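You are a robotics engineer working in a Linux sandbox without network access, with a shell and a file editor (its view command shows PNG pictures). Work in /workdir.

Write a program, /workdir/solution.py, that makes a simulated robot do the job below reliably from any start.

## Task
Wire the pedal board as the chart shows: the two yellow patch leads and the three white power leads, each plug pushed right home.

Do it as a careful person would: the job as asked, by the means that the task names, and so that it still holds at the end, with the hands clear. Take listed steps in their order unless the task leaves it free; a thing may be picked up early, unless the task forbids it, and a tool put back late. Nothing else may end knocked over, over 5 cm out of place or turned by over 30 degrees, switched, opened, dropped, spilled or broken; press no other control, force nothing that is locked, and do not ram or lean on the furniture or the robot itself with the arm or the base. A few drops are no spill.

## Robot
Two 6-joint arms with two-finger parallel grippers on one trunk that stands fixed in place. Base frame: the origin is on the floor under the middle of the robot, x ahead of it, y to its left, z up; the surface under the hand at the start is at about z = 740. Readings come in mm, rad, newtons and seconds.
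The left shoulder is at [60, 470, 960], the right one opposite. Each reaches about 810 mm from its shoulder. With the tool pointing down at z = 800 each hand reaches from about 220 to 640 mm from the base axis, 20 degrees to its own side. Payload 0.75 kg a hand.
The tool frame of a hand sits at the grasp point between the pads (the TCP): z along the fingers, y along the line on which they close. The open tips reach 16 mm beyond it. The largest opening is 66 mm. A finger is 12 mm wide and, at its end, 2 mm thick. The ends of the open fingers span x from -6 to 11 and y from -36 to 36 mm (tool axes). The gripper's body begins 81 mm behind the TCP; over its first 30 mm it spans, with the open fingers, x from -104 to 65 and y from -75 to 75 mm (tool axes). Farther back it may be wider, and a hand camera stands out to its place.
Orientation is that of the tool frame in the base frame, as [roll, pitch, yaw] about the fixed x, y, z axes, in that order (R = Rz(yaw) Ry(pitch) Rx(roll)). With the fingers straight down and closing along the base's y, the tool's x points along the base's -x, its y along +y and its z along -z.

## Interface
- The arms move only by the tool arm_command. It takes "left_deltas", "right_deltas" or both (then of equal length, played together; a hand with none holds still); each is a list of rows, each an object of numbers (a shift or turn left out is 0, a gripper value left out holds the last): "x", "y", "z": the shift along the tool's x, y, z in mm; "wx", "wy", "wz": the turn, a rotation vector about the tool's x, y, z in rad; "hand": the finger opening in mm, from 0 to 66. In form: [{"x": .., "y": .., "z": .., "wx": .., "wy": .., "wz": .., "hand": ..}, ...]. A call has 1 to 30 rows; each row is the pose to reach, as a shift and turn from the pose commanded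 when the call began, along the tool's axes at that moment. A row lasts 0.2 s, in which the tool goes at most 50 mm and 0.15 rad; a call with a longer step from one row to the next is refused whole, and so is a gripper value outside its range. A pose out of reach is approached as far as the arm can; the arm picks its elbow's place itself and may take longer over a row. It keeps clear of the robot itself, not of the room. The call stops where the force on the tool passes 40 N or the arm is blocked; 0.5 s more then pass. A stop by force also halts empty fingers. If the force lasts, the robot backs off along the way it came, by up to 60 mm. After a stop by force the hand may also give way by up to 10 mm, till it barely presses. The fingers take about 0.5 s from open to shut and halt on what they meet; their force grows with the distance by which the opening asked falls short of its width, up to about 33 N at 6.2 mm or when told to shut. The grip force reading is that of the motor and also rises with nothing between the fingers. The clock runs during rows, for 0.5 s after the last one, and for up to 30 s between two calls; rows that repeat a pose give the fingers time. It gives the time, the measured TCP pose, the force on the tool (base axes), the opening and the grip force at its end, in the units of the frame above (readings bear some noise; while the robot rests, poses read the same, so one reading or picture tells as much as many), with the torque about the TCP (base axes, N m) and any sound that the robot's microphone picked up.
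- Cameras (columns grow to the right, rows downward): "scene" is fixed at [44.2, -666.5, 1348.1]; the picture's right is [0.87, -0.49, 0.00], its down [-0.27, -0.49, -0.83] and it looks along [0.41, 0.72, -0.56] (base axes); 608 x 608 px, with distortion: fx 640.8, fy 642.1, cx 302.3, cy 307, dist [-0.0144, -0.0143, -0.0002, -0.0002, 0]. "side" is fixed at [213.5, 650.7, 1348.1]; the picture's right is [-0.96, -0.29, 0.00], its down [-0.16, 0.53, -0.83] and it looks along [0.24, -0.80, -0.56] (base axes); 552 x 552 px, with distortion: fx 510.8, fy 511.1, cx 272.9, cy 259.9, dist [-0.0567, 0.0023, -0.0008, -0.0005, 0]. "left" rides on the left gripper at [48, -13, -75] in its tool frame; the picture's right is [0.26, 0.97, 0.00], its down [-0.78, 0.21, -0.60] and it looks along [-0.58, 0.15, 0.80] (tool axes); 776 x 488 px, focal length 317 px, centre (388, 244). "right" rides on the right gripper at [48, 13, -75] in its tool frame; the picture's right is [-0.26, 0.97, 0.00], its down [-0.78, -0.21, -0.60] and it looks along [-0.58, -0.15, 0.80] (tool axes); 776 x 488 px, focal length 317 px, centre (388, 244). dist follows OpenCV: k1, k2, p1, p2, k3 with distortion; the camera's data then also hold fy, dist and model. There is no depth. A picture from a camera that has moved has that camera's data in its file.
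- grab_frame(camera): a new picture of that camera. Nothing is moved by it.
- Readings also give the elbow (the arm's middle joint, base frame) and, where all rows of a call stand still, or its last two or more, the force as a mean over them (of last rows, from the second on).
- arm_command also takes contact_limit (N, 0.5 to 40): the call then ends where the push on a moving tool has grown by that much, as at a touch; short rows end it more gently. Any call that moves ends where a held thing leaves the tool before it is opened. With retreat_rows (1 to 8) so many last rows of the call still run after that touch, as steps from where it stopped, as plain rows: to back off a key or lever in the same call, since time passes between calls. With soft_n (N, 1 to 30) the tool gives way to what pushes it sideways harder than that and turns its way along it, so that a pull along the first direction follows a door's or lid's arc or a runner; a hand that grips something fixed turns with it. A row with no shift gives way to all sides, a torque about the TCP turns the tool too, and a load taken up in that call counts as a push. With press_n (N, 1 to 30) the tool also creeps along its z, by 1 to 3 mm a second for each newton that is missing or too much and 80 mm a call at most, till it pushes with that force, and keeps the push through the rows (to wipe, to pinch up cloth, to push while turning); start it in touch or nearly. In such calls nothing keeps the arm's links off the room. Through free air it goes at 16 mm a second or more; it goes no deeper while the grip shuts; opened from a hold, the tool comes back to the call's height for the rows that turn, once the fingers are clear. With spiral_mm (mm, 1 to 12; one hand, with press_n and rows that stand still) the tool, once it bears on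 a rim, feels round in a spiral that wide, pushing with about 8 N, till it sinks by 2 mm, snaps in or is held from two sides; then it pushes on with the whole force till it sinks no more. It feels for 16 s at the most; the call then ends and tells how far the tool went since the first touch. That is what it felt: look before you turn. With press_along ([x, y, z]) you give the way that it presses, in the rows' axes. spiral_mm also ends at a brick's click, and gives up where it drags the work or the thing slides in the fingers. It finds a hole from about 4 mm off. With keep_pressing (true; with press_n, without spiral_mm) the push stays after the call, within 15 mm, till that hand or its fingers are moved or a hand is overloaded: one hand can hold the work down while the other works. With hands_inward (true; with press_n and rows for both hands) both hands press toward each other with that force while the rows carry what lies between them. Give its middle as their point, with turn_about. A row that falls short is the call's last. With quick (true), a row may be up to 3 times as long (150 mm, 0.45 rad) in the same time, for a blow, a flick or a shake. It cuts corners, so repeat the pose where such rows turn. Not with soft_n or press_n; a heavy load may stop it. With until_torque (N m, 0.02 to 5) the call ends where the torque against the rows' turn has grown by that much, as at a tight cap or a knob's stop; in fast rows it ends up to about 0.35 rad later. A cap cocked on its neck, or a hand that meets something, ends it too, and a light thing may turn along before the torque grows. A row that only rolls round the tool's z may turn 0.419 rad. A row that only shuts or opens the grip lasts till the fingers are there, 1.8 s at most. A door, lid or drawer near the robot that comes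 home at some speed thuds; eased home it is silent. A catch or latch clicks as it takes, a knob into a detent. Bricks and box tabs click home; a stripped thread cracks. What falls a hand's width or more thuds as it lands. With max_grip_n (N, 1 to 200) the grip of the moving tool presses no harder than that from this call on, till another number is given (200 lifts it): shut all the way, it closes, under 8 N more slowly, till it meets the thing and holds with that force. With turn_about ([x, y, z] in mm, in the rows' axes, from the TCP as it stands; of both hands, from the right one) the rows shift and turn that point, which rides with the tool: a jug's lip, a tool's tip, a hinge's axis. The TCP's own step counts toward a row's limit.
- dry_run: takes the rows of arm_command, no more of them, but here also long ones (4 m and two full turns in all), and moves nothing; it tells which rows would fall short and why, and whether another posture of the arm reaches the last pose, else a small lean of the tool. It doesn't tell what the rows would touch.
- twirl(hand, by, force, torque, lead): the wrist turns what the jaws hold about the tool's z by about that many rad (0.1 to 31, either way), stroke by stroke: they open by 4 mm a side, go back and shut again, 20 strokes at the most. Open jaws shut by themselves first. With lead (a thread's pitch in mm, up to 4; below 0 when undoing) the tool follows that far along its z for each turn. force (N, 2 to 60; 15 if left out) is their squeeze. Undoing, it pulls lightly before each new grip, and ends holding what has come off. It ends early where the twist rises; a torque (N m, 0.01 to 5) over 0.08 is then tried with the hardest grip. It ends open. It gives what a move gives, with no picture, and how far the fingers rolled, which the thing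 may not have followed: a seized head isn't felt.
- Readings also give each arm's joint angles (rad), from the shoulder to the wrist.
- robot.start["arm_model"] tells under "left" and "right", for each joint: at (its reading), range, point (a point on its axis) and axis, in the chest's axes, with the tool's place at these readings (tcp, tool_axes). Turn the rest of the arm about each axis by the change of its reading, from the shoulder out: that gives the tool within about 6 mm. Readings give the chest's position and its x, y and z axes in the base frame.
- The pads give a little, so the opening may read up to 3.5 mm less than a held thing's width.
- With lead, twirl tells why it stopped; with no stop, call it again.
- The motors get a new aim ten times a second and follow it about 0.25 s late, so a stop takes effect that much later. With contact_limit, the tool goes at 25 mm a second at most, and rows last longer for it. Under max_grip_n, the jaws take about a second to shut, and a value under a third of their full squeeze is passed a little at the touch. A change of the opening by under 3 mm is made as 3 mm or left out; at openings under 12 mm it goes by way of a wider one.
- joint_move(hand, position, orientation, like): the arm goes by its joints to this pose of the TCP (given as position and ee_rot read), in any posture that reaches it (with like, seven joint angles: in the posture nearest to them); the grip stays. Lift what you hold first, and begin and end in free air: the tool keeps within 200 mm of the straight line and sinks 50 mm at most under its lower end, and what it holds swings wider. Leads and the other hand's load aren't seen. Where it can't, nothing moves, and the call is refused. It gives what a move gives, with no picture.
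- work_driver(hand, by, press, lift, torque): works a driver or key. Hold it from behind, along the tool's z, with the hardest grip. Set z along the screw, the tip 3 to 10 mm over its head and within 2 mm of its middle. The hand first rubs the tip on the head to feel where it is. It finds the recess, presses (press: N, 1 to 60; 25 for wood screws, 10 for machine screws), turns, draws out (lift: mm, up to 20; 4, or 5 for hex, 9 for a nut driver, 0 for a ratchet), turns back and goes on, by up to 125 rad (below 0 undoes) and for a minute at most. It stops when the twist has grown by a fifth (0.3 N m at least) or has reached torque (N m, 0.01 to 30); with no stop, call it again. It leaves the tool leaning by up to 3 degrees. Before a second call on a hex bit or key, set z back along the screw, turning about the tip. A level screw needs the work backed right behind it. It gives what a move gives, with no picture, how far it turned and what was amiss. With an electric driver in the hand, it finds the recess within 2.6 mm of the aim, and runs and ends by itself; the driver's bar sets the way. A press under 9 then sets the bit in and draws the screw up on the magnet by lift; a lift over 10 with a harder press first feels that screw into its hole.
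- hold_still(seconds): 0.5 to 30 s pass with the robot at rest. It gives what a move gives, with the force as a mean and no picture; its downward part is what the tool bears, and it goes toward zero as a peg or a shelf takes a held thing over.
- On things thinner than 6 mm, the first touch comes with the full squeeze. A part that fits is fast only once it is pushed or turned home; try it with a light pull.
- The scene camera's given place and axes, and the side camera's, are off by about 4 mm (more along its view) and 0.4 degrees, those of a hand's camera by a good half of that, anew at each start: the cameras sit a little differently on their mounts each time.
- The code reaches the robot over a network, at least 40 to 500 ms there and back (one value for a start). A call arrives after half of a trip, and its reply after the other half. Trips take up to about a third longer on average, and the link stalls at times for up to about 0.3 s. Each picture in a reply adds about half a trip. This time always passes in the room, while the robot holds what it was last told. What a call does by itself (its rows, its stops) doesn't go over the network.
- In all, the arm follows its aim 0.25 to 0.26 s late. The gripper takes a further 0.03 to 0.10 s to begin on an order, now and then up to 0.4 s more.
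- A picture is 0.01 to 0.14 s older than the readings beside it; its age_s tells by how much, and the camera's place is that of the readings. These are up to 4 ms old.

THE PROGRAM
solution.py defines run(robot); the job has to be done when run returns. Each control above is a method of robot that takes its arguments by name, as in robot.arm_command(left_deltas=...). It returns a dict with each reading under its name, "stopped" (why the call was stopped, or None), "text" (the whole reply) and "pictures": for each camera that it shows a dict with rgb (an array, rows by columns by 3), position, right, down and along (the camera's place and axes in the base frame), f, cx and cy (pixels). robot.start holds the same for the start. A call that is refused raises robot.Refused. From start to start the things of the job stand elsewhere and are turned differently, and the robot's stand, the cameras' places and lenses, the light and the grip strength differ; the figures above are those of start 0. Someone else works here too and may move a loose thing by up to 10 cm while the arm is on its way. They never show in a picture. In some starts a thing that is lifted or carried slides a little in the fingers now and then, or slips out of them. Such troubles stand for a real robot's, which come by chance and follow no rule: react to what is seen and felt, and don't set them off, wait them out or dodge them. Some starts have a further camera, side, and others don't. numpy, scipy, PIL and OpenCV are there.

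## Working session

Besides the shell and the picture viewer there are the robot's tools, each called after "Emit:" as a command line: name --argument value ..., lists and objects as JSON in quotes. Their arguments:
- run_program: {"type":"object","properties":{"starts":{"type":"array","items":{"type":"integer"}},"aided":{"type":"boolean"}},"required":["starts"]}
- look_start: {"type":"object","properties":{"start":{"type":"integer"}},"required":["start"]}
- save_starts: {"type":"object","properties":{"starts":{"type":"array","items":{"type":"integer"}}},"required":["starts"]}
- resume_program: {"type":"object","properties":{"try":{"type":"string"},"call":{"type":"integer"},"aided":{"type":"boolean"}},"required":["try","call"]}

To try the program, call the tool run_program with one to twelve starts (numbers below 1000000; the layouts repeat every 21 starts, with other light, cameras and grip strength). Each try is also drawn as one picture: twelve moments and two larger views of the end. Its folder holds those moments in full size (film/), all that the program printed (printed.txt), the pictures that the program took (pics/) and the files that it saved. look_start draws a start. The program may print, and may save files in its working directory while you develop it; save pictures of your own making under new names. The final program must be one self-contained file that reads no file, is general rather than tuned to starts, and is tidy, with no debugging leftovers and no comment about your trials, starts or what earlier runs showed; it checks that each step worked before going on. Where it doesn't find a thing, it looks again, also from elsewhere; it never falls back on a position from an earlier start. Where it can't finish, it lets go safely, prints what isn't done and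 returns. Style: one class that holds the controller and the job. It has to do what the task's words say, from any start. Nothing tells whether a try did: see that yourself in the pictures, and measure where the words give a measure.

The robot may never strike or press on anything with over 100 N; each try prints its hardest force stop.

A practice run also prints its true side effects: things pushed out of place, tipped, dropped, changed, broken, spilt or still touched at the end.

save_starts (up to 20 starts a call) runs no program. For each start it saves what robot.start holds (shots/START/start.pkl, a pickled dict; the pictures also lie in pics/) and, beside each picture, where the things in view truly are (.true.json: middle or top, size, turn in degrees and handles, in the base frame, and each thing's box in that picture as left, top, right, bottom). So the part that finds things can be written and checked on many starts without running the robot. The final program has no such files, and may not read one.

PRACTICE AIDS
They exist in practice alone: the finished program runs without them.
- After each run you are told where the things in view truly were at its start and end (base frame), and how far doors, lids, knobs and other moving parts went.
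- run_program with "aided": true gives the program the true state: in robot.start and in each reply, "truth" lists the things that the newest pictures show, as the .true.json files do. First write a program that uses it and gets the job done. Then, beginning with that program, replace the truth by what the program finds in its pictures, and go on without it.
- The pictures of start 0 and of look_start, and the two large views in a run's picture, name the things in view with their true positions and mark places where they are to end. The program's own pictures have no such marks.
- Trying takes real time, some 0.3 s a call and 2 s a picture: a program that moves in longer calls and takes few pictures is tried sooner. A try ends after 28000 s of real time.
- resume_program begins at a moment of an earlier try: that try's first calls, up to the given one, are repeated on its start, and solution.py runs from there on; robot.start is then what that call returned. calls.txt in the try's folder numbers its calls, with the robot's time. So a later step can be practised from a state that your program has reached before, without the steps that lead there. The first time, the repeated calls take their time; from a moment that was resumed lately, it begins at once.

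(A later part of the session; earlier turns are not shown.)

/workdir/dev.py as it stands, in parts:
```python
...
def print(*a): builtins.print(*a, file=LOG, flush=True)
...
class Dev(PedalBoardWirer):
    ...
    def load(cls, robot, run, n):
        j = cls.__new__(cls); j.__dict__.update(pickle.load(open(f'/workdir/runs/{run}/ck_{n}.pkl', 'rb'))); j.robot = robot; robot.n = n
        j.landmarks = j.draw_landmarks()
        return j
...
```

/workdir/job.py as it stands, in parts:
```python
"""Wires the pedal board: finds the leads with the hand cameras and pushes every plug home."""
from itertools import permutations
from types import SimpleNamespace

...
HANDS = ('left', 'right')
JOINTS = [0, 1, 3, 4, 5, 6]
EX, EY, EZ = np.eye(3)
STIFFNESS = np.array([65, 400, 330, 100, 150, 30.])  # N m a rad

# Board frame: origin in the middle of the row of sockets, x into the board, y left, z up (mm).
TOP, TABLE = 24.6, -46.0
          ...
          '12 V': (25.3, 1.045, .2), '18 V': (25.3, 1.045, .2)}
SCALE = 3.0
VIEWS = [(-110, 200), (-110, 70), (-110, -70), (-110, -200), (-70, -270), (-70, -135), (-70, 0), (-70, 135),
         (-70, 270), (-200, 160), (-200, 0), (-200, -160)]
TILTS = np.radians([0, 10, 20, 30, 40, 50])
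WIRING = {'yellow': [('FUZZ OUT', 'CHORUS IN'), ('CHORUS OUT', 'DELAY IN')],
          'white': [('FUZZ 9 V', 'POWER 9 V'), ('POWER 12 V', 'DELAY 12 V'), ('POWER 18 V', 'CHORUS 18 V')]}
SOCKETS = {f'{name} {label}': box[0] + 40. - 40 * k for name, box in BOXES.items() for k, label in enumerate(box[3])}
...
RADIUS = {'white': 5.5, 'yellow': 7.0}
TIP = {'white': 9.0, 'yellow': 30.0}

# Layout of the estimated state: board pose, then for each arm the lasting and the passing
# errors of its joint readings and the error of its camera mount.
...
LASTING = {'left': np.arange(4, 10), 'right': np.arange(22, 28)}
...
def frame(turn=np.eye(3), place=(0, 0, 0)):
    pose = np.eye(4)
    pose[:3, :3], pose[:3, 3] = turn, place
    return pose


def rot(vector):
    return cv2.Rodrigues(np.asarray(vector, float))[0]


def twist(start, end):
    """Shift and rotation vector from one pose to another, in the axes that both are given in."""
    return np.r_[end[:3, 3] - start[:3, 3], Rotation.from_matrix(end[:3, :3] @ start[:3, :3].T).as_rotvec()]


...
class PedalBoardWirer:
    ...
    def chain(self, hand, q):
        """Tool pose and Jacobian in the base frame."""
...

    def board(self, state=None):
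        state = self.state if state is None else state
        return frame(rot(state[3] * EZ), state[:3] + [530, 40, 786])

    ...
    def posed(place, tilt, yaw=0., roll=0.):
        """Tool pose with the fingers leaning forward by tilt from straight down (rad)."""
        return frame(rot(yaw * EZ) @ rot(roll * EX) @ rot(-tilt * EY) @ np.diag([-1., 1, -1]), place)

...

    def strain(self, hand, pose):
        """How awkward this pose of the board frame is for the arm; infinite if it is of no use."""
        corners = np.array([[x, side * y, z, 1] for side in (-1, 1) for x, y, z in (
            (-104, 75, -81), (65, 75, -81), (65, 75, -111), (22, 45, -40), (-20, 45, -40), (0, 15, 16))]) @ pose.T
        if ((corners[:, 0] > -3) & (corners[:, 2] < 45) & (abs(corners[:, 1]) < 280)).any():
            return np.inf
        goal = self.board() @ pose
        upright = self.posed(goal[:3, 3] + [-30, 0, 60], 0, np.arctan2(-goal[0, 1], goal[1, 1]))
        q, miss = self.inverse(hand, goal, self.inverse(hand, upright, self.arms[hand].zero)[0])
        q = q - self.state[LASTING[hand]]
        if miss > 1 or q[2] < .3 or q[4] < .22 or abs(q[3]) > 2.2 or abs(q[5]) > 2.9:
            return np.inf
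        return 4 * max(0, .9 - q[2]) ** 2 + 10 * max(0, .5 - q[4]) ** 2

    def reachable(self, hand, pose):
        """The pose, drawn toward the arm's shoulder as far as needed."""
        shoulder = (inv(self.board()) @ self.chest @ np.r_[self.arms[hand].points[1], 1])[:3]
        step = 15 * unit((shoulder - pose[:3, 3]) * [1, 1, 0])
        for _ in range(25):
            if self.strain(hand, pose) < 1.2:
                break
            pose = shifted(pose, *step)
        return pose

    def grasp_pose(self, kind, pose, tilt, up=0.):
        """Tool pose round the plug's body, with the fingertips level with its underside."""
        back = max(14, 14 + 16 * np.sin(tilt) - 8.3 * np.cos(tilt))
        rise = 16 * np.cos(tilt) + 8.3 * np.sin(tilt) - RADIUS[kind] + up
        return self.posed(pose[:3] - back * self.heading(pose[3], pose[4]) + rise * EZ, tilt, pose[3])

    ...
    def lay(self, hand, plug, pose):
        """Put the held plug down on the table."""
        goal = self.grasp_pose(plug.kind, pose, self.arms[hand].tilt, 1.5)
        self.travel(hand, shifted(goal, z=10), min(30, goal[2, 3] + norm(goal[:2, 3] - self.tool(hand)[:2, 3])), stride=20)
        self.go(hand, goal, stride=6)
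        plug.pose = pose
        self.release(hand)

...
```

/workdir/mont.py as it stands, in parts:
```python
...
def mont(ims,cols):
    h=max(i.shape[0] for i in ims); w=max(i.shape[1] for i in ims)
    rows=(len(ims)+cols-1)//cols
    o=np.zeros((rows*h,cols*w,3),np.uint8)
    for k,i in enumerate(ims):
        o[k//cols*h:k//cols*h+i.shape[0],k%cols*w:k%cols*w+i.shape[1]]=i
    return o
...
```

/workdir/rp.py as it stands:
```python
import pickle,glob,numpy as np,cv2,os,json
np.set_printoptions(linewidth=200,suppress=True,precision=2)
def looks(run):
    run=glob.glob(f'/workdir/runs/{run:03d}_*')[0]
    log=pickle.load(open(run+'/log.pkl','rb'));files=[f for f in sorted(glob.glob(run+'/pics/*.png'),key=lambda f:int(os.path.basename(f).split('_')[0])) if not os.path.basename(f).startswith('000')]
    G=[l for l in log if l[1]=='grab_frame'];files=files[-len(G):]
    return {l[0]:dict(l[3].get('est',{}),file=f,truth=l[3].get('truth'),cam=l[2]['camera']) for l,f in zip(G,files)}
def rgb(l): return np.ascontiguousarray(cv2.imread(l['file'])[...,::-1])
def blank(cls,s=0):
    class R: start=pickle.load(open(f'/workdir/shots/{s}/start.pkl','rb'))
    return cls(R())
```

```bash
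cd /workdir; python3 -c "
from rp import *
from job import *
j=blank(PedalBoardWirer)
np.set_printoptions(precision=3)
for h in HANDS:
    a=j.arms[h];print(h);print(np.c_[a.axes,a.points,a.zero,a.limits.T]);print(a.tool)
    print(j.chain(h,np.zeros(6))[0]); print(j.chain(h,np.zeros(6))[1][3:].T)
"; grep -v 'stops so far' runs/019_start0/log.txt | cut -c1-150 | sed -n '400,600p' | grep -v '    look' | tail -125
```

```text
left
[[  0.      0.     -1.     60.    470.    -48.      0.902  -3.054   3.054]
 [  0.785   0.62    0.     60.    470.      0.      0.266  -1.815   1.222]
 [  0.785   0.62    0.    144.5   363.    273.8     1.26    0.035   3.107]
 [ -0.619   0.784  -0.044 268.3   206.2   282.7     0.003  -3.054   3.054]
 [  0.785   0.62   -0.003 330.3   127.8   287.1     1.631  -1.833   2.199]
 [  0.012  -0.011   1.    329.    128.9   182.4     0.898  -3.054   3.054]]
[[ -1.      0.004  -0.011 327.9  ]
 [  0.003   1.      0.011 129.9  ]
 [  0.011   0.011  -1.     87.4  ]
 [  0.      0.      0.      1.   ]]
[[   1.       0.001   -0.001  119.575]
 [  -0.001    1.       0.     470.002]
 [   0.001   -0.       1.    1759.666]
 [   0.       0.       0.       1.   ]]
[[ 0.  0. -1.]
 [-0.  1.  0.]
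 [-0.  1.  0.]
 [-0. -0. -1.]
 [-0.  1. -0.]
 [ 0. -0. -1.]]
right
[[   0.       0.       1.      60.    -470.     -48.1      0.899   -3.054    3.054]
 [  -0.783    0.622    0.      60.    -470.       0.       0.248   -1.815    1.222]
 [  -0.783    0.622    0.     141.8   -367.1    276.2      1.278    0.035    3.107]
 [   0.622    0.782    0.045  266.1   -210.7    285.1      0.002   -3.054    3.054]
 [  -0.783    0.622    0.002  328.3   -132.5    289.6      1.63    -1.833    2.199]
 [  -0.01    -0.01    -1.     327.2   -133.6    184.9      0.892   -3.054    3.054]]
[[  -1.      -0.007   -0.01   326.3  ]
 [  -0.007    1.      -0.01  -134.5  ]
 [   0.01    -0.01    -1.      89.9  ]
 [   0.       0.       0.       1.   ]]
[[   1.      -0.001   -0.001  119.578]
 [   0.001    1.      -0.    -469.958]
 [   0.001    0.       1.    1759.646]
 [   0.       0.       0.       1.   ]]
[[ 0.  0.  1.]
 [-0.  1.  0.]
 [-0.  1. -0.]
 [ 0.  0.  1.]
 [-0.  1.  0.]
 [ 0. -0.  1.]]
      F  7 402 [1.1 -0.1 0.4] [0.0 -0.0] F [-7.9 -1.0 -0.7] w 9.6 33.1
      F  9 403 [2.6 -0.2 0.6] [0.2 0.0] F [-8.7 0.7 -1.4] w 9.6 33.1
      F 10 404 [4.1 -0.1 0.5] [0.1 -0.2] F [-10.1 -1.2 -2.4] w 9.6 32.8
      F 12 405 [5.2 -0.5 0.7] [-0.1 -0.0] F [-11.9 -0.8 -1.1] w 9.6 33.1
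      F 14 406 [6.1 -0.4 0.6] [0.1 -0.2] F [-15.4 -2.9 -1.2] w 9.6 32.7
      F 16 407 [7.7 -0.5 0.9] [0.1 -0.1] F [-13.7 0.4 -2.1] w 9.6 32.9
! TEXT 408 heard: snap
      F 16 408 [9.7 -0.1 0.7] [0.2 -0.1] F [-13.8 0.7 -3.3] w 9.6 33.1
      F 16 409 [10.0 0.0 0.5] [0.1 -0.3] F [-21.7 -5.5 0.4] w 9.6 33.0
      F  0 410 [9.7 -0.2 0.8] [-0.1 -0.0] F [-4.7 -4.8 2.0] w 9.6 33.1
     fit white [15.6 0.1 -16.5] [-0.1 -4.5] 0.98
 HOME True 411 [9.7 -0.2 -0.0] [0.1 -2.8] F [-4.7 -4.8 2.0] w 9.6 33.1
WIRE 413 POWER 18 V 25.0 real 1265
     seen w[-45 -207 326]0.82/166
     seen w[-45 -207 326]0.82/132 w[-75 -111 244]0.80/107
     seen w[-61 244 67]0.84/144
! SETBACK 419 the plug is out of reach
POWER 18 V: the plug is out of reach
WIRE 419 POWER 9 V 105.0 real 1281
     seen w[-61 245 67]0.86/176
     seen w[-45 -207 326]0.86/172
     seen w[-45 -207 326]0.86/135
     seen w[-45 -207 326]1.00/190
     seen w[-45 -207 326]0.86/147 w[-76 -112 245]0.80/121
 PICK 429 right tilt 0 at [-76 -112 245]
     fit white [-76.2 -111.7 -42.2] [244.1 -1.2] 0.93
     fit white [-76.0 -111.5 -41.8] [244.1 -0.6] 0.82
   picked 438 [-64.0 -102.0 -29.2]  F [3.1 1.1 4.7] w 0.0 25.6
! SETBACK 438 the fingers do not hold the plug
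POWER 9 V: the fingers do not hold the plug
WIRE 440 POWER 9 V 105.0 real 1374
     seen w[-61 245 67]0.95/169
     seen w[-45 -207 327]0.84/155 w[-98 -103 238]0.82/114
 PICK 444 right tilt 0 at [-98 -103 238]
     fit white [-98.1 -101.7 -41.3] [238.3 -0.1] 0.93
     fit white [-98.2 -101.8 -41.4] [238.2 -1.1] 0.93
   picked 453 [-90.3 -91.3 -30.6]  F [-4.5 -4.5 5.1] w 9.5 32.6
 LAY 453 [-100.0 0.0 -40.5 0.0 0.0]
WIRE 458 POWER 9 V 105.0 real 1492
     seen w[-63 240 70]0.98/180
     seen w[-45 -207 326]0.86/172
     seen w[-45 -207 325]0.95/164
     seen
     seen w[-64 240 70]0.91/171 w[-103 -17 310]0.91/140
 PICK 471 left tilt 30 at [-103 -17 310]
     fit white [-103.2 -16.3 -41.2] [309.0 -4.6] 0.98
     fit white [-103.7 -16.3 -40.6] [309.3 -4.6] 0.98
   picked 479 [-112.9 -3.8 -27.9]  F [-0.7 2.5 4.1] w 9.8 33.0
 ENTER 479 q [0.99 0.89 1.28 -0.12 0.45 0.15]
     fit white [16.5 -0.2 -12.1] [-0.2 -2.0] 0.66
     fit white [16.6 -0.2 -12.2] [-0.1 -2.0] 0.7
      at   486 [-0.9 -1.9 -0.3] [-0.3 0.2] F [-3.3 2.8 1.4] w 9.8 32.8
      F  4 487 [1.1 -0.4 -0.1] [0.3 -0.2] F [-7.4 4.2 2.9] w 9.8 33.0
      F  7 488 [3.0 -0.4 -0.2] [-0.1 -0.1] F [-9.7 2.7 1.2] w 9.8 33.2
      F 10 489 [5.1 -0.1 -0.3] [0.0 -0.2] F [-14.0 4.1 1.4] w 9.8 33.3
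      F 10 490 [5.4 -0.1 -0.4] [0.0 -0.3] F [-15.3 3.7 3.7] w 9.8 33.0
! TEXT 491 heard: snap
      F 12 491 [9.7 -0.0 -0.3] [-0.3 -0.2] F [-12.2 0.4 0.5] w 9.8 32.9
      F 12 492 [9.9 -0.1 -0.5] [0.2 -0.5] F [-20.5 4.8 3.6] w 9.8 33.6
      F 14 493 [10.0 -0.2 -0.6] [0.3 -0.6] F [-20.7 3.2 6.9] w 9.8 32.9
      F 16 494 [10.1 -0.2 -0.7] [0.5 -0.6] F [-23.7 2.3 8.5] w 9.8 33.0
      F  0 495 [9.8 -0.2 -0.5] [0.5 -0.4] F [-6.0 3.2 7.0] w 9.8 33.2
     fit white [17.0 -0.0 -12.3] [0.1 -1.4] 0.7
 HOME True 496 [10.2 -0.2 -0.0] [0.6 0.2] F [-6.0 3.2 7.0] w 9.8 33.2
WIRE 498 POWER 18 V 25.0 real 1642
     seen w[-45 -207 325]0.84/171
     seen w[-64 239 71]0.93/175
! SETBACK 502 the plug is out of reach
POWER 18 V: the plug is out of reach
END real 1672 calls 504
```

```bash
cd /workdir; cat mont.py; python3 -c "
from rp import *
from mont import *
import glob
F=[f'runs/019_start0/fit{n:03d}.jpg' for n in (17,19,24,48,238,240,246,263,344,346,375,411)]
import os
F=[f for f in F if os.path.exists(f)];print(F)
cv2.imwrite('tmp/m.png',mont([cv2.resize(cv2.imread(f),(330,330)) for f in F],4))
"; ls runs/019_start0/*.jpg | xargs -n1 basename | tr '\n' ' '
```

```text
import sys,cv2,numpy as np
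def mont(ims,cols):
    h=max(i.shape[0] for i in ims); w=max(i.shape[1] for i in ims)
    rows=(len(ims)+cols-1)//cols
    o=np.zeros((rows*h,cols*w,3),np.uint8)
    for k,i in enumerate(ims):
        o[k//cols*h:k//cols*h+i.shape[0],k%cols*w:k%cols*w+i.shape[1]]=i
    return o
if __name__=='__main__':
    out=sys.argv[1]; cols=int(sys.argv[2]); sc=float(sys.argv[3])
    ims=[cv2.resize(cv2.imread(f),None,fx=sc,fy=sc,interpolation=cv2.INTER_AREA if sc<1 else cv2.INTER_CUBIC) for f in sys.argv[4:]]
    cv2.imwrite(out,mont(ims,cols))
['runs/019_start0/fit017.jpg', 'runs/019_start0/fit019.jpg', 'runs/019_start0/fit024.jpg', 'runs/019_start0/fit048.jpg', 'runs/019_start0/fit246.jpg', 'runs/019_start0/fit263.jpg', 'runs/019_start0/fit375.jpg', 'runs/019_start0/fit411.jpg']
fit017.jpg fit019.jpg fit024.jpg fit026.jpg fit048.jpg fit058.jpg fit060.jpg fit065.jpg fit067.jpg fit088.jpg fit095.jpg fit097.jpg fit102.jpg fit104.jpg fit126.jpg fit132.jpg fit134.jpg fit147.jpg fit149.jpg fit155.jpg fit157.jpg fit177.jpg fit186.jpg fit196.jpg fit198.jpg fit239.jpg fit241.jpg fit246.jpg fit248.jpg fit263.jpg fit272.jpg fit274.jpg fit279.jpg fit281.jpg fit295.jpg fit345.jpg fit347.jpg fit366.jpg fit368.jpg fit375.jpg fit377.jpg fit387.jpg fit397.jpg fit411.jpg fit431.jpg fit433.jpg fit446.jpg fit448.jpg fit473.jpg fit475.jpg fit481.jpg fit483.jpg fit496.jpg 
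```

View /workdir/tmp/m.png

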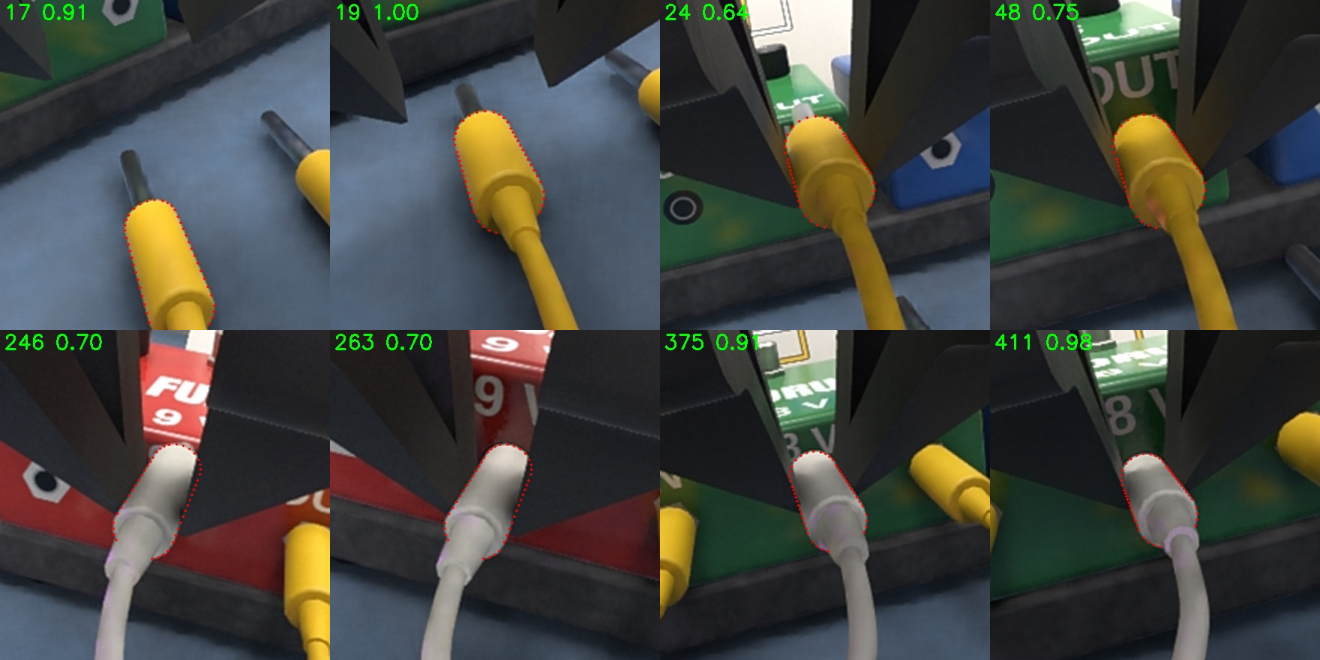

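```bash
cd /workdir; python3 -c "
from rp import *
from mont import *
L=looks(19)
ims=[]
for n in (345,347,366,368,431,433):
    I=cv2.imread(L[n]['file'])[::-1,::-1][:,120:660].copy();cv2.putText(I,str(n),(5,25),0,.9,(0,255,0),2);ims.append(I)
cv2.imwrite('tmp/m.png',mont(ims,3))
import pickle
log=pickle.load(open('runs/019_start0/log.pkl','rb'))
for l in log:
    if 347<=l[0]<=353 or 368<=l[0]<=374:
        h='left' if l[0]<360 else 'right'
        r=l[3];print(l[0],l[1],r.get(h+'_position'),r.get(h+'_contact_force'),r.get(h+'_grip_width'))
"
```

```text
347 grab_frame None None None
348 arm_command [458.4, 152.0, 769.2] [0.0, 3.4, 4.2] 19.8
349 arm_command [459.7, 153.5, 764.3] [1.9, 0.6, 5.2] 19.8
350 arm_command [459.9, 153.5, 763.5] [2.1, 0.1, 5.6] 19.8
351 arm_command [459.8, 153.6, 763.3] [3.4, 1.1, 6.5] 19.8
352 arm_command [459.7, 153.4, 762.6] [1.0, -0.1, 6.5] 10.8
353 arm_command [444.4, -15.1, 767.9] [-3.0, 5.4, 2.5] 9.6
368 grab_frame None None None
369 arm_command [443.7, -10.3, 765.6] [-4.0, -7.0, 2.0] 19.8
370 arm_command [444.2, -8.2, 762.1] [-1.6, -3.4, 1.7] 19.8
371 arm_command [444.1, -8.4, 761.6] [-0.8, -1.1, 0.7] 19.8
372 arm_command [444.6, -8.5, 761.8] [0.1, 1.1, 0.6] 19.8
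373 arm_command [444.6, -8.3, 761.4] [1.4, 3.4, 1.3] 9.2
374 arm_command [481.0, -99.6, 820.5] [2.6, 4.6, -1.9] 9.4
```

View /workdir/tmp/m.png

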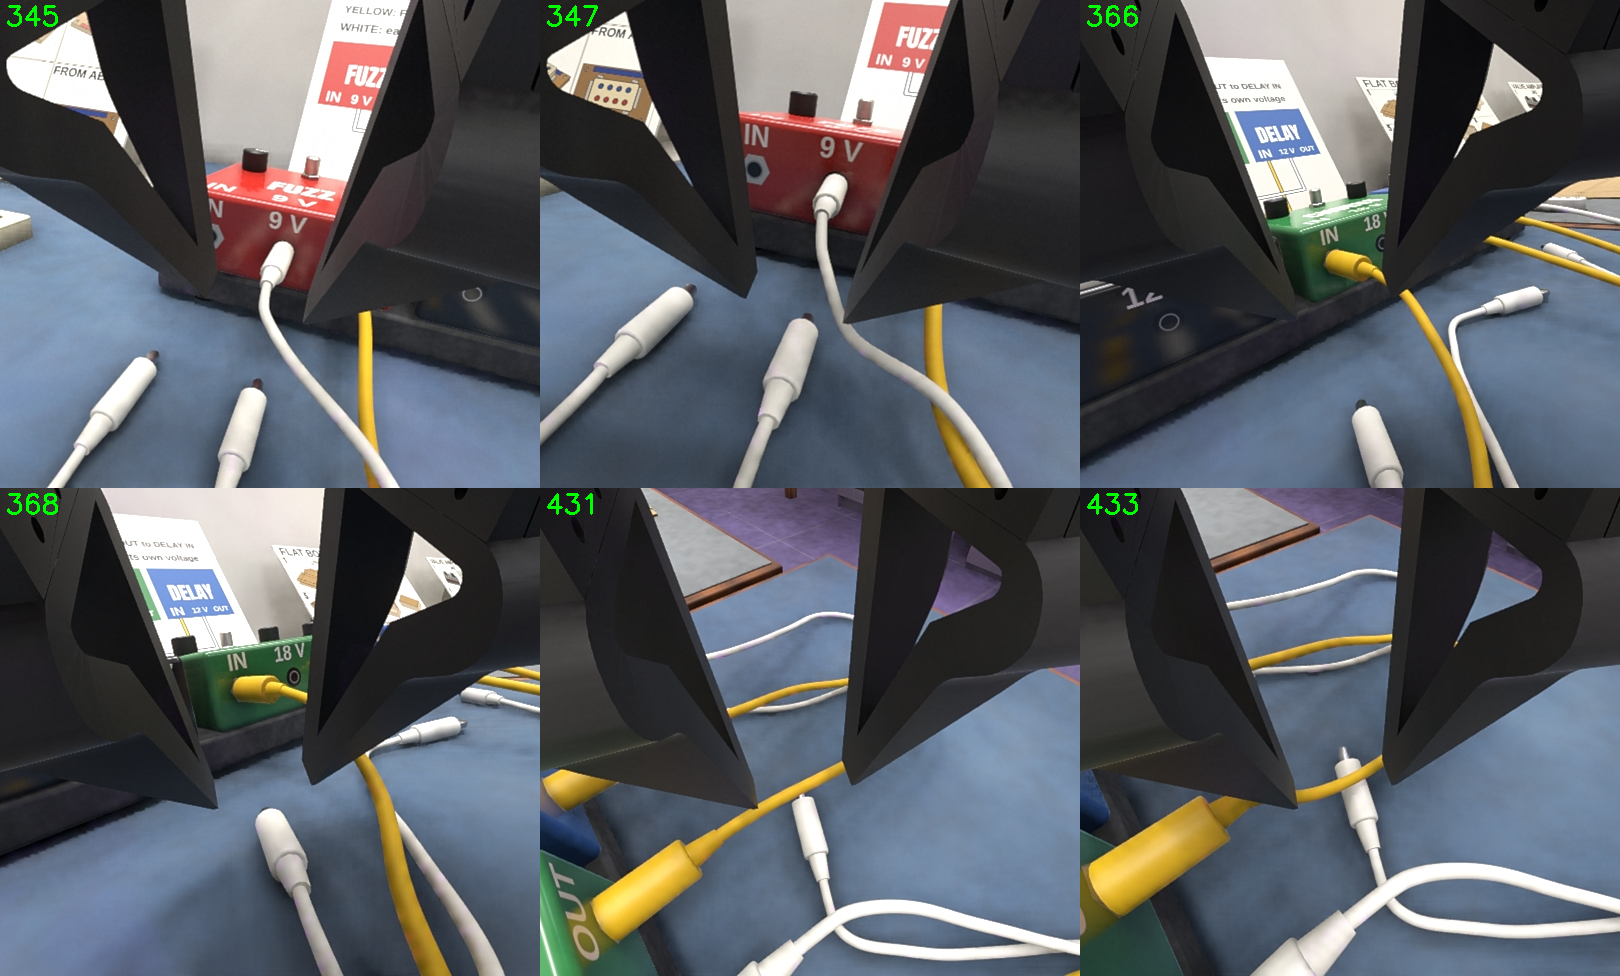

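```bash
cd /workdir; python3 -c "
from rp import *
from job import *
L=pickle.load(open('tmp/lay.pkl','rb'))
for s in range(21):
    B,P=L[s];R=rot(EZ*np.radians(B[2]))[:2,:2]
    Q=[(k[0],*((np.array(c[:2])-B[:2])@R),y-B[2]) for k,c,y in P]
    print(f'{s:2d} [{B[0]:.0f} {B[1]:4.0f} {B[2]:2.0f}]',' '.join(f'{k}{y:4.0f},{x:4.0f},{a:3.0f}' for k,x,y,a in sorted(Q,key=lambda q:-q[2])))
"; python3 - <<'E'
import json
d=json.load(open('/workdir/shots/0/pics/'+[f for f in __import__('os').listdir('/workdir/shots/0/pics') if 'scene' in f and 'true' in f][0]))
for t in (d if isinstance(d,list) else d.get('things',d)):
    if 'lead' in str(t)[:80]: print(str(t)[:600])
E
```

```text
 0 [535  -31  0] w 236, -79,  2 w 188, -78,  2 y 143, -85,  3 y  95, -82,  3 w  53, -80, -8 w   6, -87, -8 y -76, -67,-20 y-121, -83,-20 w-209,-118,  6 w-257,-113,  6
 1 [503  -19  5] w 214,-101,-18 w 168,-116,-18 y 108, -68,-27 y  66, -90,-27 w  15, -77, -3 w -33, -80, -3 y -71, -98, -8 y-118,-104, -8 w-210, -96,-16 w-256,-110,-16
 2 [530   -3  3] w 248, -80,  1 w 200, -79,  1 y 139,-103, -7 y  91,-109, -7 w  15,-103, -4 w -33,-106, -4 y-101,-168, -3 y-149,-170, -3 w-245,-135, -5 w-293,-139, -5
 3 [499  -31 -1] w 248, -89, 24 w 205, -70, 24 y 154, -89, 20 y 110, -72, 20 w  18,-119,  2 w -30,-117,  2 y -89,-115,-25 y-130,-138,-29 w-192,-136, 19 w-238,-119, 19
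 4 [505  140 -6] w 223,-136,-27 w 180,-159,-27 y 114,-147,  5 y  67,-142,  5 w  31,-111,  0 w -18,-111,  0 y-106,-146, 37 y-144,-118, 37 w-202, -59, 22 w-247, -41, 22
 5 [523   95  4] w 220, -90,-28 w 177,-113,-28 y 103,-102,-19 y  58,-117,-19 w  -3, -82, -1 w -51, -83, -1 y -93,-109,-12 y-139,-121,-15 w-204,-153, 10 w-251,-144, 10
 6 [527  -53  2] w 139, -40,-24 y 131,-143, -4 w  96, -60,-24 y  84,-146, -4 w  20, -75,-20 w -26, -92,-20 y -79,-130, 31 y-119,-108, 32 w-185,-122, -8 w-222,-125, -5
 7 [524   67 -7] w 184, -93,  7 w 137, -87,  7 y  90,-174,  9 y  41,-168,  6 w   2,-108,-15 w -45,-121,-15 y-106, -99, 13 y-154, -88, 13 w-224, -91, 37 w-262, -62, 37
 8 [528  -14  1] w 278,-109, -0 w 230,-108, -0 y 131,-160,  3 y  83,-157,  3 w  26,-151, 21 w -16,-137, 19 y -80,-116, -9 y-125,-127,-14 w-191,-116, 31 w-232, -91, 31
 9 [499  169 -3] w 208, -74, 14 w 161, -63, 14 y  63, -84, -3 y  15, -87, -3 w -40, -57, -1 w -88, -58, -1 y-166,-120, 25 y-209,-103, 21 w-281, -91,  2 w-328, -86, -2
10 [504  115 -2] w 211, -83,  8 w 163, -78,  8 y 119,-157, 32 y  78,-132, 32 w   0,-137, 32 w -41,-112, 32 y-111, -93, 17 y-157, -80, 13 w-206, -81,  8 w-254, -76,  1
11 [531  105 -3] w 236, -87,  6 w 188, -82,  5 y 135,-111, 10 y 101,-102, 11 w  57,-138,-28 w  11,-162,-28 y -64,-176, 28 y-108,-155, 24 w-158,-116, -3 w-207,-119, -5
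12 [525   -6  2] w 280, -75, 26 w 236, -54, 26 y 124,-131, 11 y  77,-121, 11 w -11,-123, 19 w -52,-112, 12 y-118,-112,-32 y-160,-137,-32 w-220, -63, -4 w-268, -65, -4
13 [549  106  5] w 288, -83,  9 w 240, -75,  9 y 146,-124,-16 y 100,-137,-16 w  29, -85,-22 w -15,-103,-22 y -80, -90,-25 y-123,-111,-25 w-172,-114,-25 w-215,-134,-25
14 [557  143 -1] w 208,-144,-15 w 161,-156,-15 y  89,-138,-32 y  47,-163,-32 w   2, -77, -2 w -46, -79, -2 y-111,-110,-13 y-158,-120,-13 w-248, -96, 27 w-290, -74, 27
15 [523  -52  0] w 227,-132,-28 w 185,-154,-28 y 145, -70,  1 y  98, -69,  1 w  24, -47,-11 w -24, -56,-11 y -70, -68,  3 y-118, -66,  3 w-188,-150,-10 w-236,-159,-10
16 [543  166 -4] w 243, -83, -8 w 195, -89, -8 y  69,-125, -4 y  22,-129, -4 w -25, -63,  2 w -73, -62,  2 y-111, -97, -6 y-159,-101,-10 w-216,-109,-21 w-260,-127,-24
17 [534  -11 -4] w 270,-101, -6 w 223,-107, -6 y 122,-144,-15 y  76,-156,-15 w -41, -77,  6 w -88, -59, 10 y-123,-134,-29 y-163,-169,-29 w-164, -47,-19 w-209, -63,-19
18 [568  135  4] w 158,-175,-20 y 123, -99,-28 w 113,-192,-20 y  81,-121,-28 w   6,-103, -5 y -10,-177, -3 w -42,-106, -5 y -58,-179, -3 w-165,-101,-25 w-208,-121,-25
19 [529   59 -0] w 211, -95, -3 w 163, -98, -3 y  87,-107,-17 y  41,-121,-17 w   3, -46, -6 w -45, -51, -6 y-109, -74, 14 y-155, -63, 14 w-206, -93,  9 w-254, -86,  9
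20 [504  -36  1] w 237,-100,-16 w 191,-113,-16 y 118,-103, 27 y  75, -81, 27 w  18,-123, 13 w -29,-113, 13 y -77,-135,  7 y-125,-129,  7 w-166, -63, -4 w-214, -67, -4
{'name': 'yellow patch lead', 'centre': [341.0, 82.0, 743.0], 'corners': [[279.0, 99.0, 742.0], [276.0, 63.0, 742.0], [422.0, 63.0, 747.0], [419.0, 110.0, 747.0]], 'top_z': 747.0, 'box': [195, 316, 288, 364]}
{'name': 'yellow patch lead', 'centre': [357.0, -93.0, 743.0], 'corners': [[290.0, -86.0, 742.0], [424.0, -142.0, 747.0], [440.0, -96.0, 747.0], [306.0, -53.0, 742.0]], 'top_z': 747.0, 'box': [246, 385, 359, 425]}
{'name': 'white power lead', 'centre': [346.0, 178.0, 742.0], 'corners': [[278.0, 196.0, 742.0], [277.0, 154.0, 742.0], [437.0, 156.0, 745.0], [435.0, 204.0, 745.0]], 'top_z': 745.0, 'box': [194, 287, 270, 331]}
{'name': 'white power lead', 'centre': [342.0, 14.0, 742.0], 'corners': [[270.0, 2.0, 742.0], [427.0, -22.0, 745.0], [434.0, 25.0, 745.0], [278.0, 44.0, 742.0]], 'top_z': 745.0, 'box': [204, 341, 317, 389]}
{'name': 'white power lead', 'centre': [311.0, -277.0, 742.0], 'corners': [[241.0, -264.0, 742.0], [244.0, -306.0, 742.0], [403.0, -291.0, 745.0], [397.0, -243.0, 745.0]], 'top_z': 745.0, 'box': [282, 466, 416, 565]}
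```

```bash
cd /workdir; ls runs/019_start0 | grep -v '^fit\|^ck'; ls runs/019_start0/film | head -20
```

```text
calls.txt
film
film.png
log.pkl
log.txt
pics
printed.txt
solution.py
00_0s.png
01_41s.png
02_74s.png
03_98s.png
04_141s.png
05_195s.png
06_284s.png
07_410s.png
08_561s.png
09_664s.png
10_782s.png
11_879s.png
```

View /workdir/runs/019_start0/film.png

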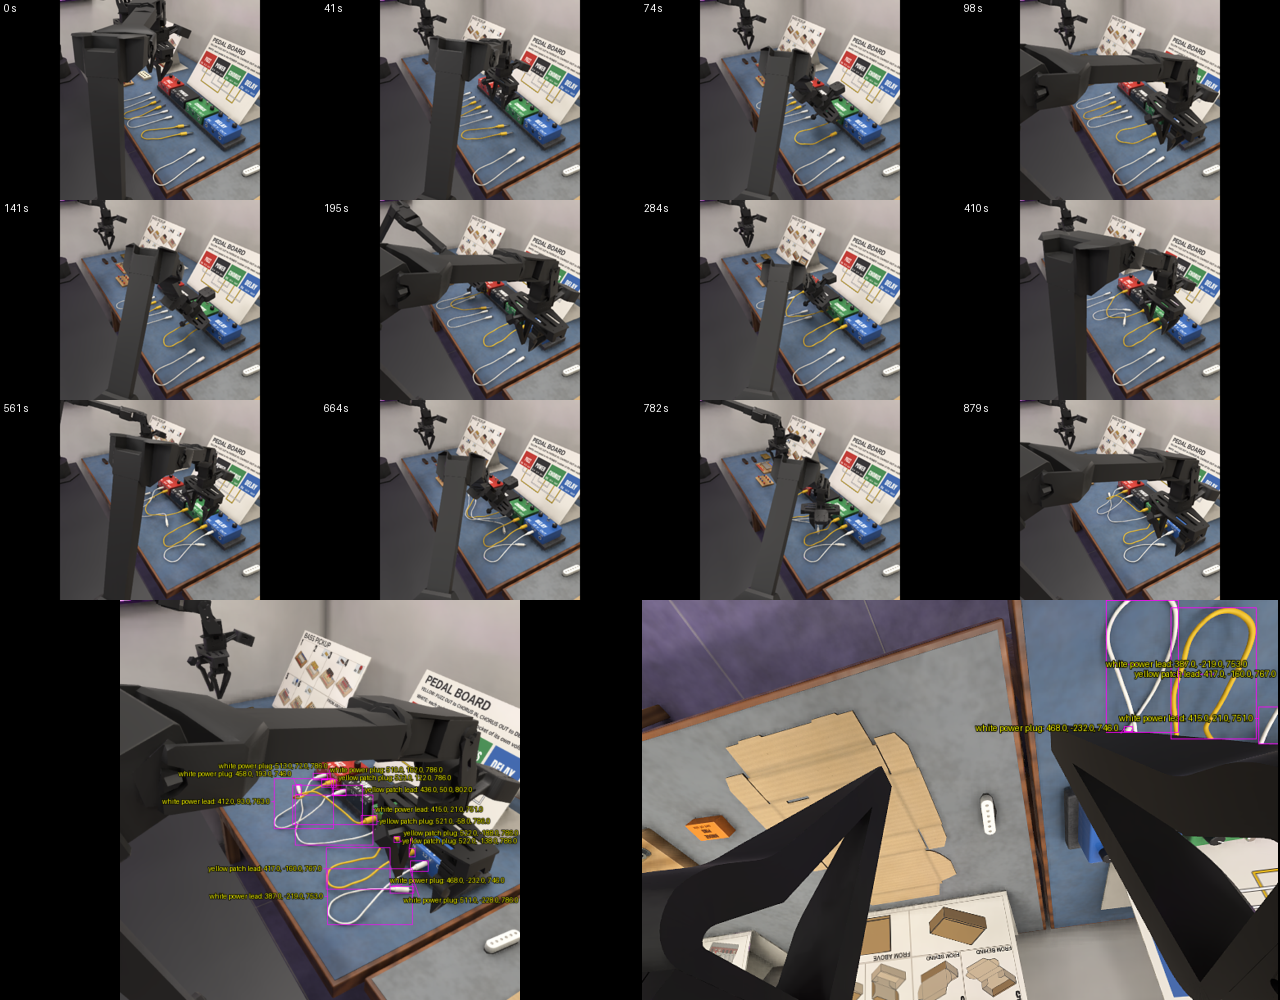

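```bash
cd /workdir; cp job.py old/job_v2.py; python3 - <<'E'
s=open('job.py').read()
def rep(a,b,n=1):
    global s
    assert s.count(a)>=1,a
    s=s.replace(a,b,n)
def between(a,b,new):
    global s
    i=s.index(a); j=s.index(b,i); s=s[:i]+new+s[j:]
rep("from itertools import permutations\n","from functools import lru_cache\nfrom itertools import permutations\n")
rep("STIFFNESS = np.array([65, 400, 330, 100, 150, 30.])  # N m a rad\n","STIFFNESS = np.array([65, 400, 330, 100, 150, 30.])  # N m a rad\nUPPER_ARM, FOREARM, WRIST, CRANK = 305.9, 300., 200., .1974\n")
rep("TILTS = np.radians([0, 10, 20, 30, 40, 50])\n","TILTS = np.radians([0, 10, 20, 30, 40, 50])\nROLLS = np.radians([0, 10, 20, 30])\n")
rep("TIP = {'white': 9.0, 'yellow': 30.0}\n","TIP = {'white': 9.0, 'yellow': 30.0}\nSLEEVE_END, CABLE = 41., 335.\n")
rep('''    def board(self, state=None):''','''    def posture(self, hand, pose):
        """Joint angles, elbow up, for this pose of the base frame; None if it is too far off."""
        reach = pose[:3, 3] - WRIST * pose[:3, 2] - self.chest[:3, 3] - self.arms[hand].points[1]
        far, side = norm(reach), SIDE[hand]
        if far > UPPER_ARM + FOREARM - 1:
            return None
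        swing, slope = np.arctan2(reach[1], reach[0]), np.arccos(reach[2] / far)
        upper = slope - np.arccos((UPPER_ARM ** 2 + far ** 2 - FOREARM ** 2) / (2 * UPPER_ARM * far)) - CRANK
        fore = slope + np.arccos((FOREARM ** 2 + far ** 2 - UPPER_ARM ** 2) / (2 * FOREARM * far))
        wrist = (rot(swing * EZ) @ rot(fore * EY)).T @ pose[:3, :3]
        roll, spin = np.arctan2(wrist[1, 2], wrist[0, 2]), np.arctan2(wrist[2, 1], -wrist[2, 0])
        spin += 2 * np.pi * round((swing - np.arctan2(-pose[0, 1], pose[1, 1]) - roll - spin) / (2 * np.pi))
        return np.array([-side * swing, upper, fore - upper, -side * roll, np.arccos(wrist[2, 2]), -side * spin])

    def board(self, state=None):''')
rep("JOINTS = [0, 1, 3, 4, 5, 6]","SIDE = {'left': 1, 'right': -1}\nJOINTS = [0, 1, 3, 4, 5, 6]")
between("    def strain(self, hand, pose):","    def reachable(",'''    def strain(self, hand, pose):
        """How awkward this pose of the board frame is for the arm; infinite if it is of no use."""
        q = self.posture(hand, self.board() @ pose)
        corners = GRIPPER @ pose.T
        if q is None or ((corners[:, 0] > -3) & (corners[:, 2] < 45) & (abs(corners[:, 1]) < 280)).any():
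            return np.inf
        q = q - self.state[LASTING[hand]]
        if q[2] < .42 or q[4] < .22 or abs(q[3]) > 2.2 or abs(q[5]) > 2.9 or corners[:6, 2].min() < TABLE + 8:
            return np.inf
        return 4 * max(0, .9 - q[2]) ** 2 + 10 * max(0, .5 - q[4]) ** 2

''')
rep("SCALE = 3.0\n","SCALE = 3.0\nGRIPPER = np.array([[x, y * side, z, 1] for x, y, z in ((-104, 75, -81), (65, 75, -81), (65, 75, -111), (22, 45, -40),\n                                                        (-20, 45, -40), (0, 15, 16)) for side in (-1, 1)])\n")
open('job.py','w').write(s)
E
cat > a9.py <<'E'
from rp import *
from job import *
j=blank(PedalBoardWirer);L=pickle.load(open('tmp/lay.pkl','rb'))
rng=np.random.default_rng(0)
for h in HANDS:
    for k in range(4):
        T=j.posed([rng.uniform(350,500),SIDE[h]*rng.uniform(0,300),790],rng.uniform(0,.8),rng.uniform(-1,1),rng.uniform(-.4,.4))
        q=j.posture(h,T)
        if q is not None: print(h,q,twist(j.chain(h,q)[0],T)*[1,1,1,1000,1000,1000])
np.set_printoptions(precision=1)
# reach at the sockets: for each tilt and roll, farthest base y
for x in (500,530,565):
  j.state[:]=0;j.state[0]=x-530;j.state[1]=-40
  print('face',x)
  for r in (0,10,20,30,40):
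    row=[]
    for t in (10,20,30,40,50,60):
        def ok(y,lim):
            P=frame(rot(np.radians(r)*EX),[0,y,0])@j.grasp_pose('white',np.zeros(5),np.radians(t))
            return j.strain('right',P)<lim
        ys=[y for y in range(-300,260,5) if ok(y,9)]
        y2=[y for y in range(-300,260,5) if ok(y,.3)]
        row.append(f'{t}:{min(ys)}..{max(ys)}({max(y2) if y2 else None})' if ys else f'{t}:-')
    print('  roll',r,*row)
E
python3 a9.py
```

```text
left [ 0.88  0.85  1.17 -0.28  1.08  0.04] [ 0.16 -0.12 -0.57  0.78  0.59 -0.51]
left [ 0.83  0.75  1.52 -0.85  0.95  1.36] [ 0.25 -0.1  -0.53  0.33  0.96 -0.24]
left [ 0.89  0.81  1.42 -0.47  0.25  0.31] [ 0.26 -0.29 -0.53  0.98  0.2  -0.37]
left [ 0.6   0.29  2.32 -0.31  0.1   0.52] [ 0.38 -0.28 -0.39  0.57  0.61 -0.66]
right [ 1.09  0.61  1.73 -0.76  0.47  1.46] [ 0.25  0.29 -0.57 -0.62  0.59  0.72]
right [ 0.44  0.36  2.5   3.06  0.51 -2.94] [ 0.57  0.09 -0.49 -0.87  0.45  0.61]
right [ 0.74  0.75  1.35 -0.01  0.93  0.3 ] [ 0.23  0.14 -0.58 -0.44  0.63  0.77]
right [ 0.78  0.46  2.16 -3.01  0.2   2.87] [ 0.51  0.2  -0.5  -1.08  0.1   0.43]
face 500
  roll 0 10:-300..-15(-30) 20:-300..10(0) 30:-300..35(20) 40:-300..55(40) 50:-290..65(55) 60:-250..75(65)
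  roll 10 10:-300..20(5) 20:-300..45(35) 30:-230..65(55) 40:-275..80(70) 50:-225..90(80) 60:-180..95(80)
  roll 20 10:-300..-220(-220) 20:-300..80(70) 30:-110..100(85) 40:-175..110(100) 50:-125..115(105) 60:-85..110(100)
  roll 30 10:-300..-215(-215) 20:-300..110(100) 30:-300..125(115) 40:-60..135(125) 50:-25..135(125) 60:-
  roll 40 10:-300..-215(-215) 20:-300..140(130) 30:-300..155(140) 40:40..155(145) 50:65..155(140) 60:-
face 530
  roll 0 10:-300..-45(-60) 20:-300..-10(-25) 30:-300..15(0) 40:-300..35(25) 50:-295..50(40) 60:-245..60(50)
  roll 10 10:-300..-5(-20) 20:-300..25(10) 30:-245..45(35) 40:-250..65(50) 50:-230..75(65) 60:-195..80(70)
  roll 20 10:-300..-220(-220) 20:-300..55(45) 30:-130..75(65) 40:-135..90(80) 50:-140..100(85) 60:-100..95(85)
  roll 30 10:-300..-215(-215) 20:-300..90(75) 30:-300..105(95) 40:-30..115(105) 50:-40..120(105) 60:-
  roll 40 10:-300..-215(-215) 20:-300..115(105) 30:-300..130(120) 40:60..140(125) 50:45..135(125) 60:-
face 565
  roll 0 10:-300..-80(-95) 20:-300..-45(-60) 30:-300..-15(-25) 40:-300..10(0) 50:-300..30(15) 60:-245..40(30)
  roll 10 10:-300..-45(-60) 20:-300..-10(-25) 30:-295..20(5) 40:-225..40(25) 50:-235..55(40) 60:-195..60(50)
  roll 20 10:-300..-220(-220) 20:-300..25(10) 30:-170..50(35) 40:-120..65(55) 50:-160..75(65) 60:-115..80(65)
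  roll 30 10:-300..-215(-215) 20:-300..55(40) 30:-300..80(65) 40:-20..95(80) 50:-60..100(85) 60:-
  roll 40 10:-300..-215(-215) 20:-300..85(70) 30:-300..105(90) 40:60..115(None) 50:25..115(105) 60:-
```

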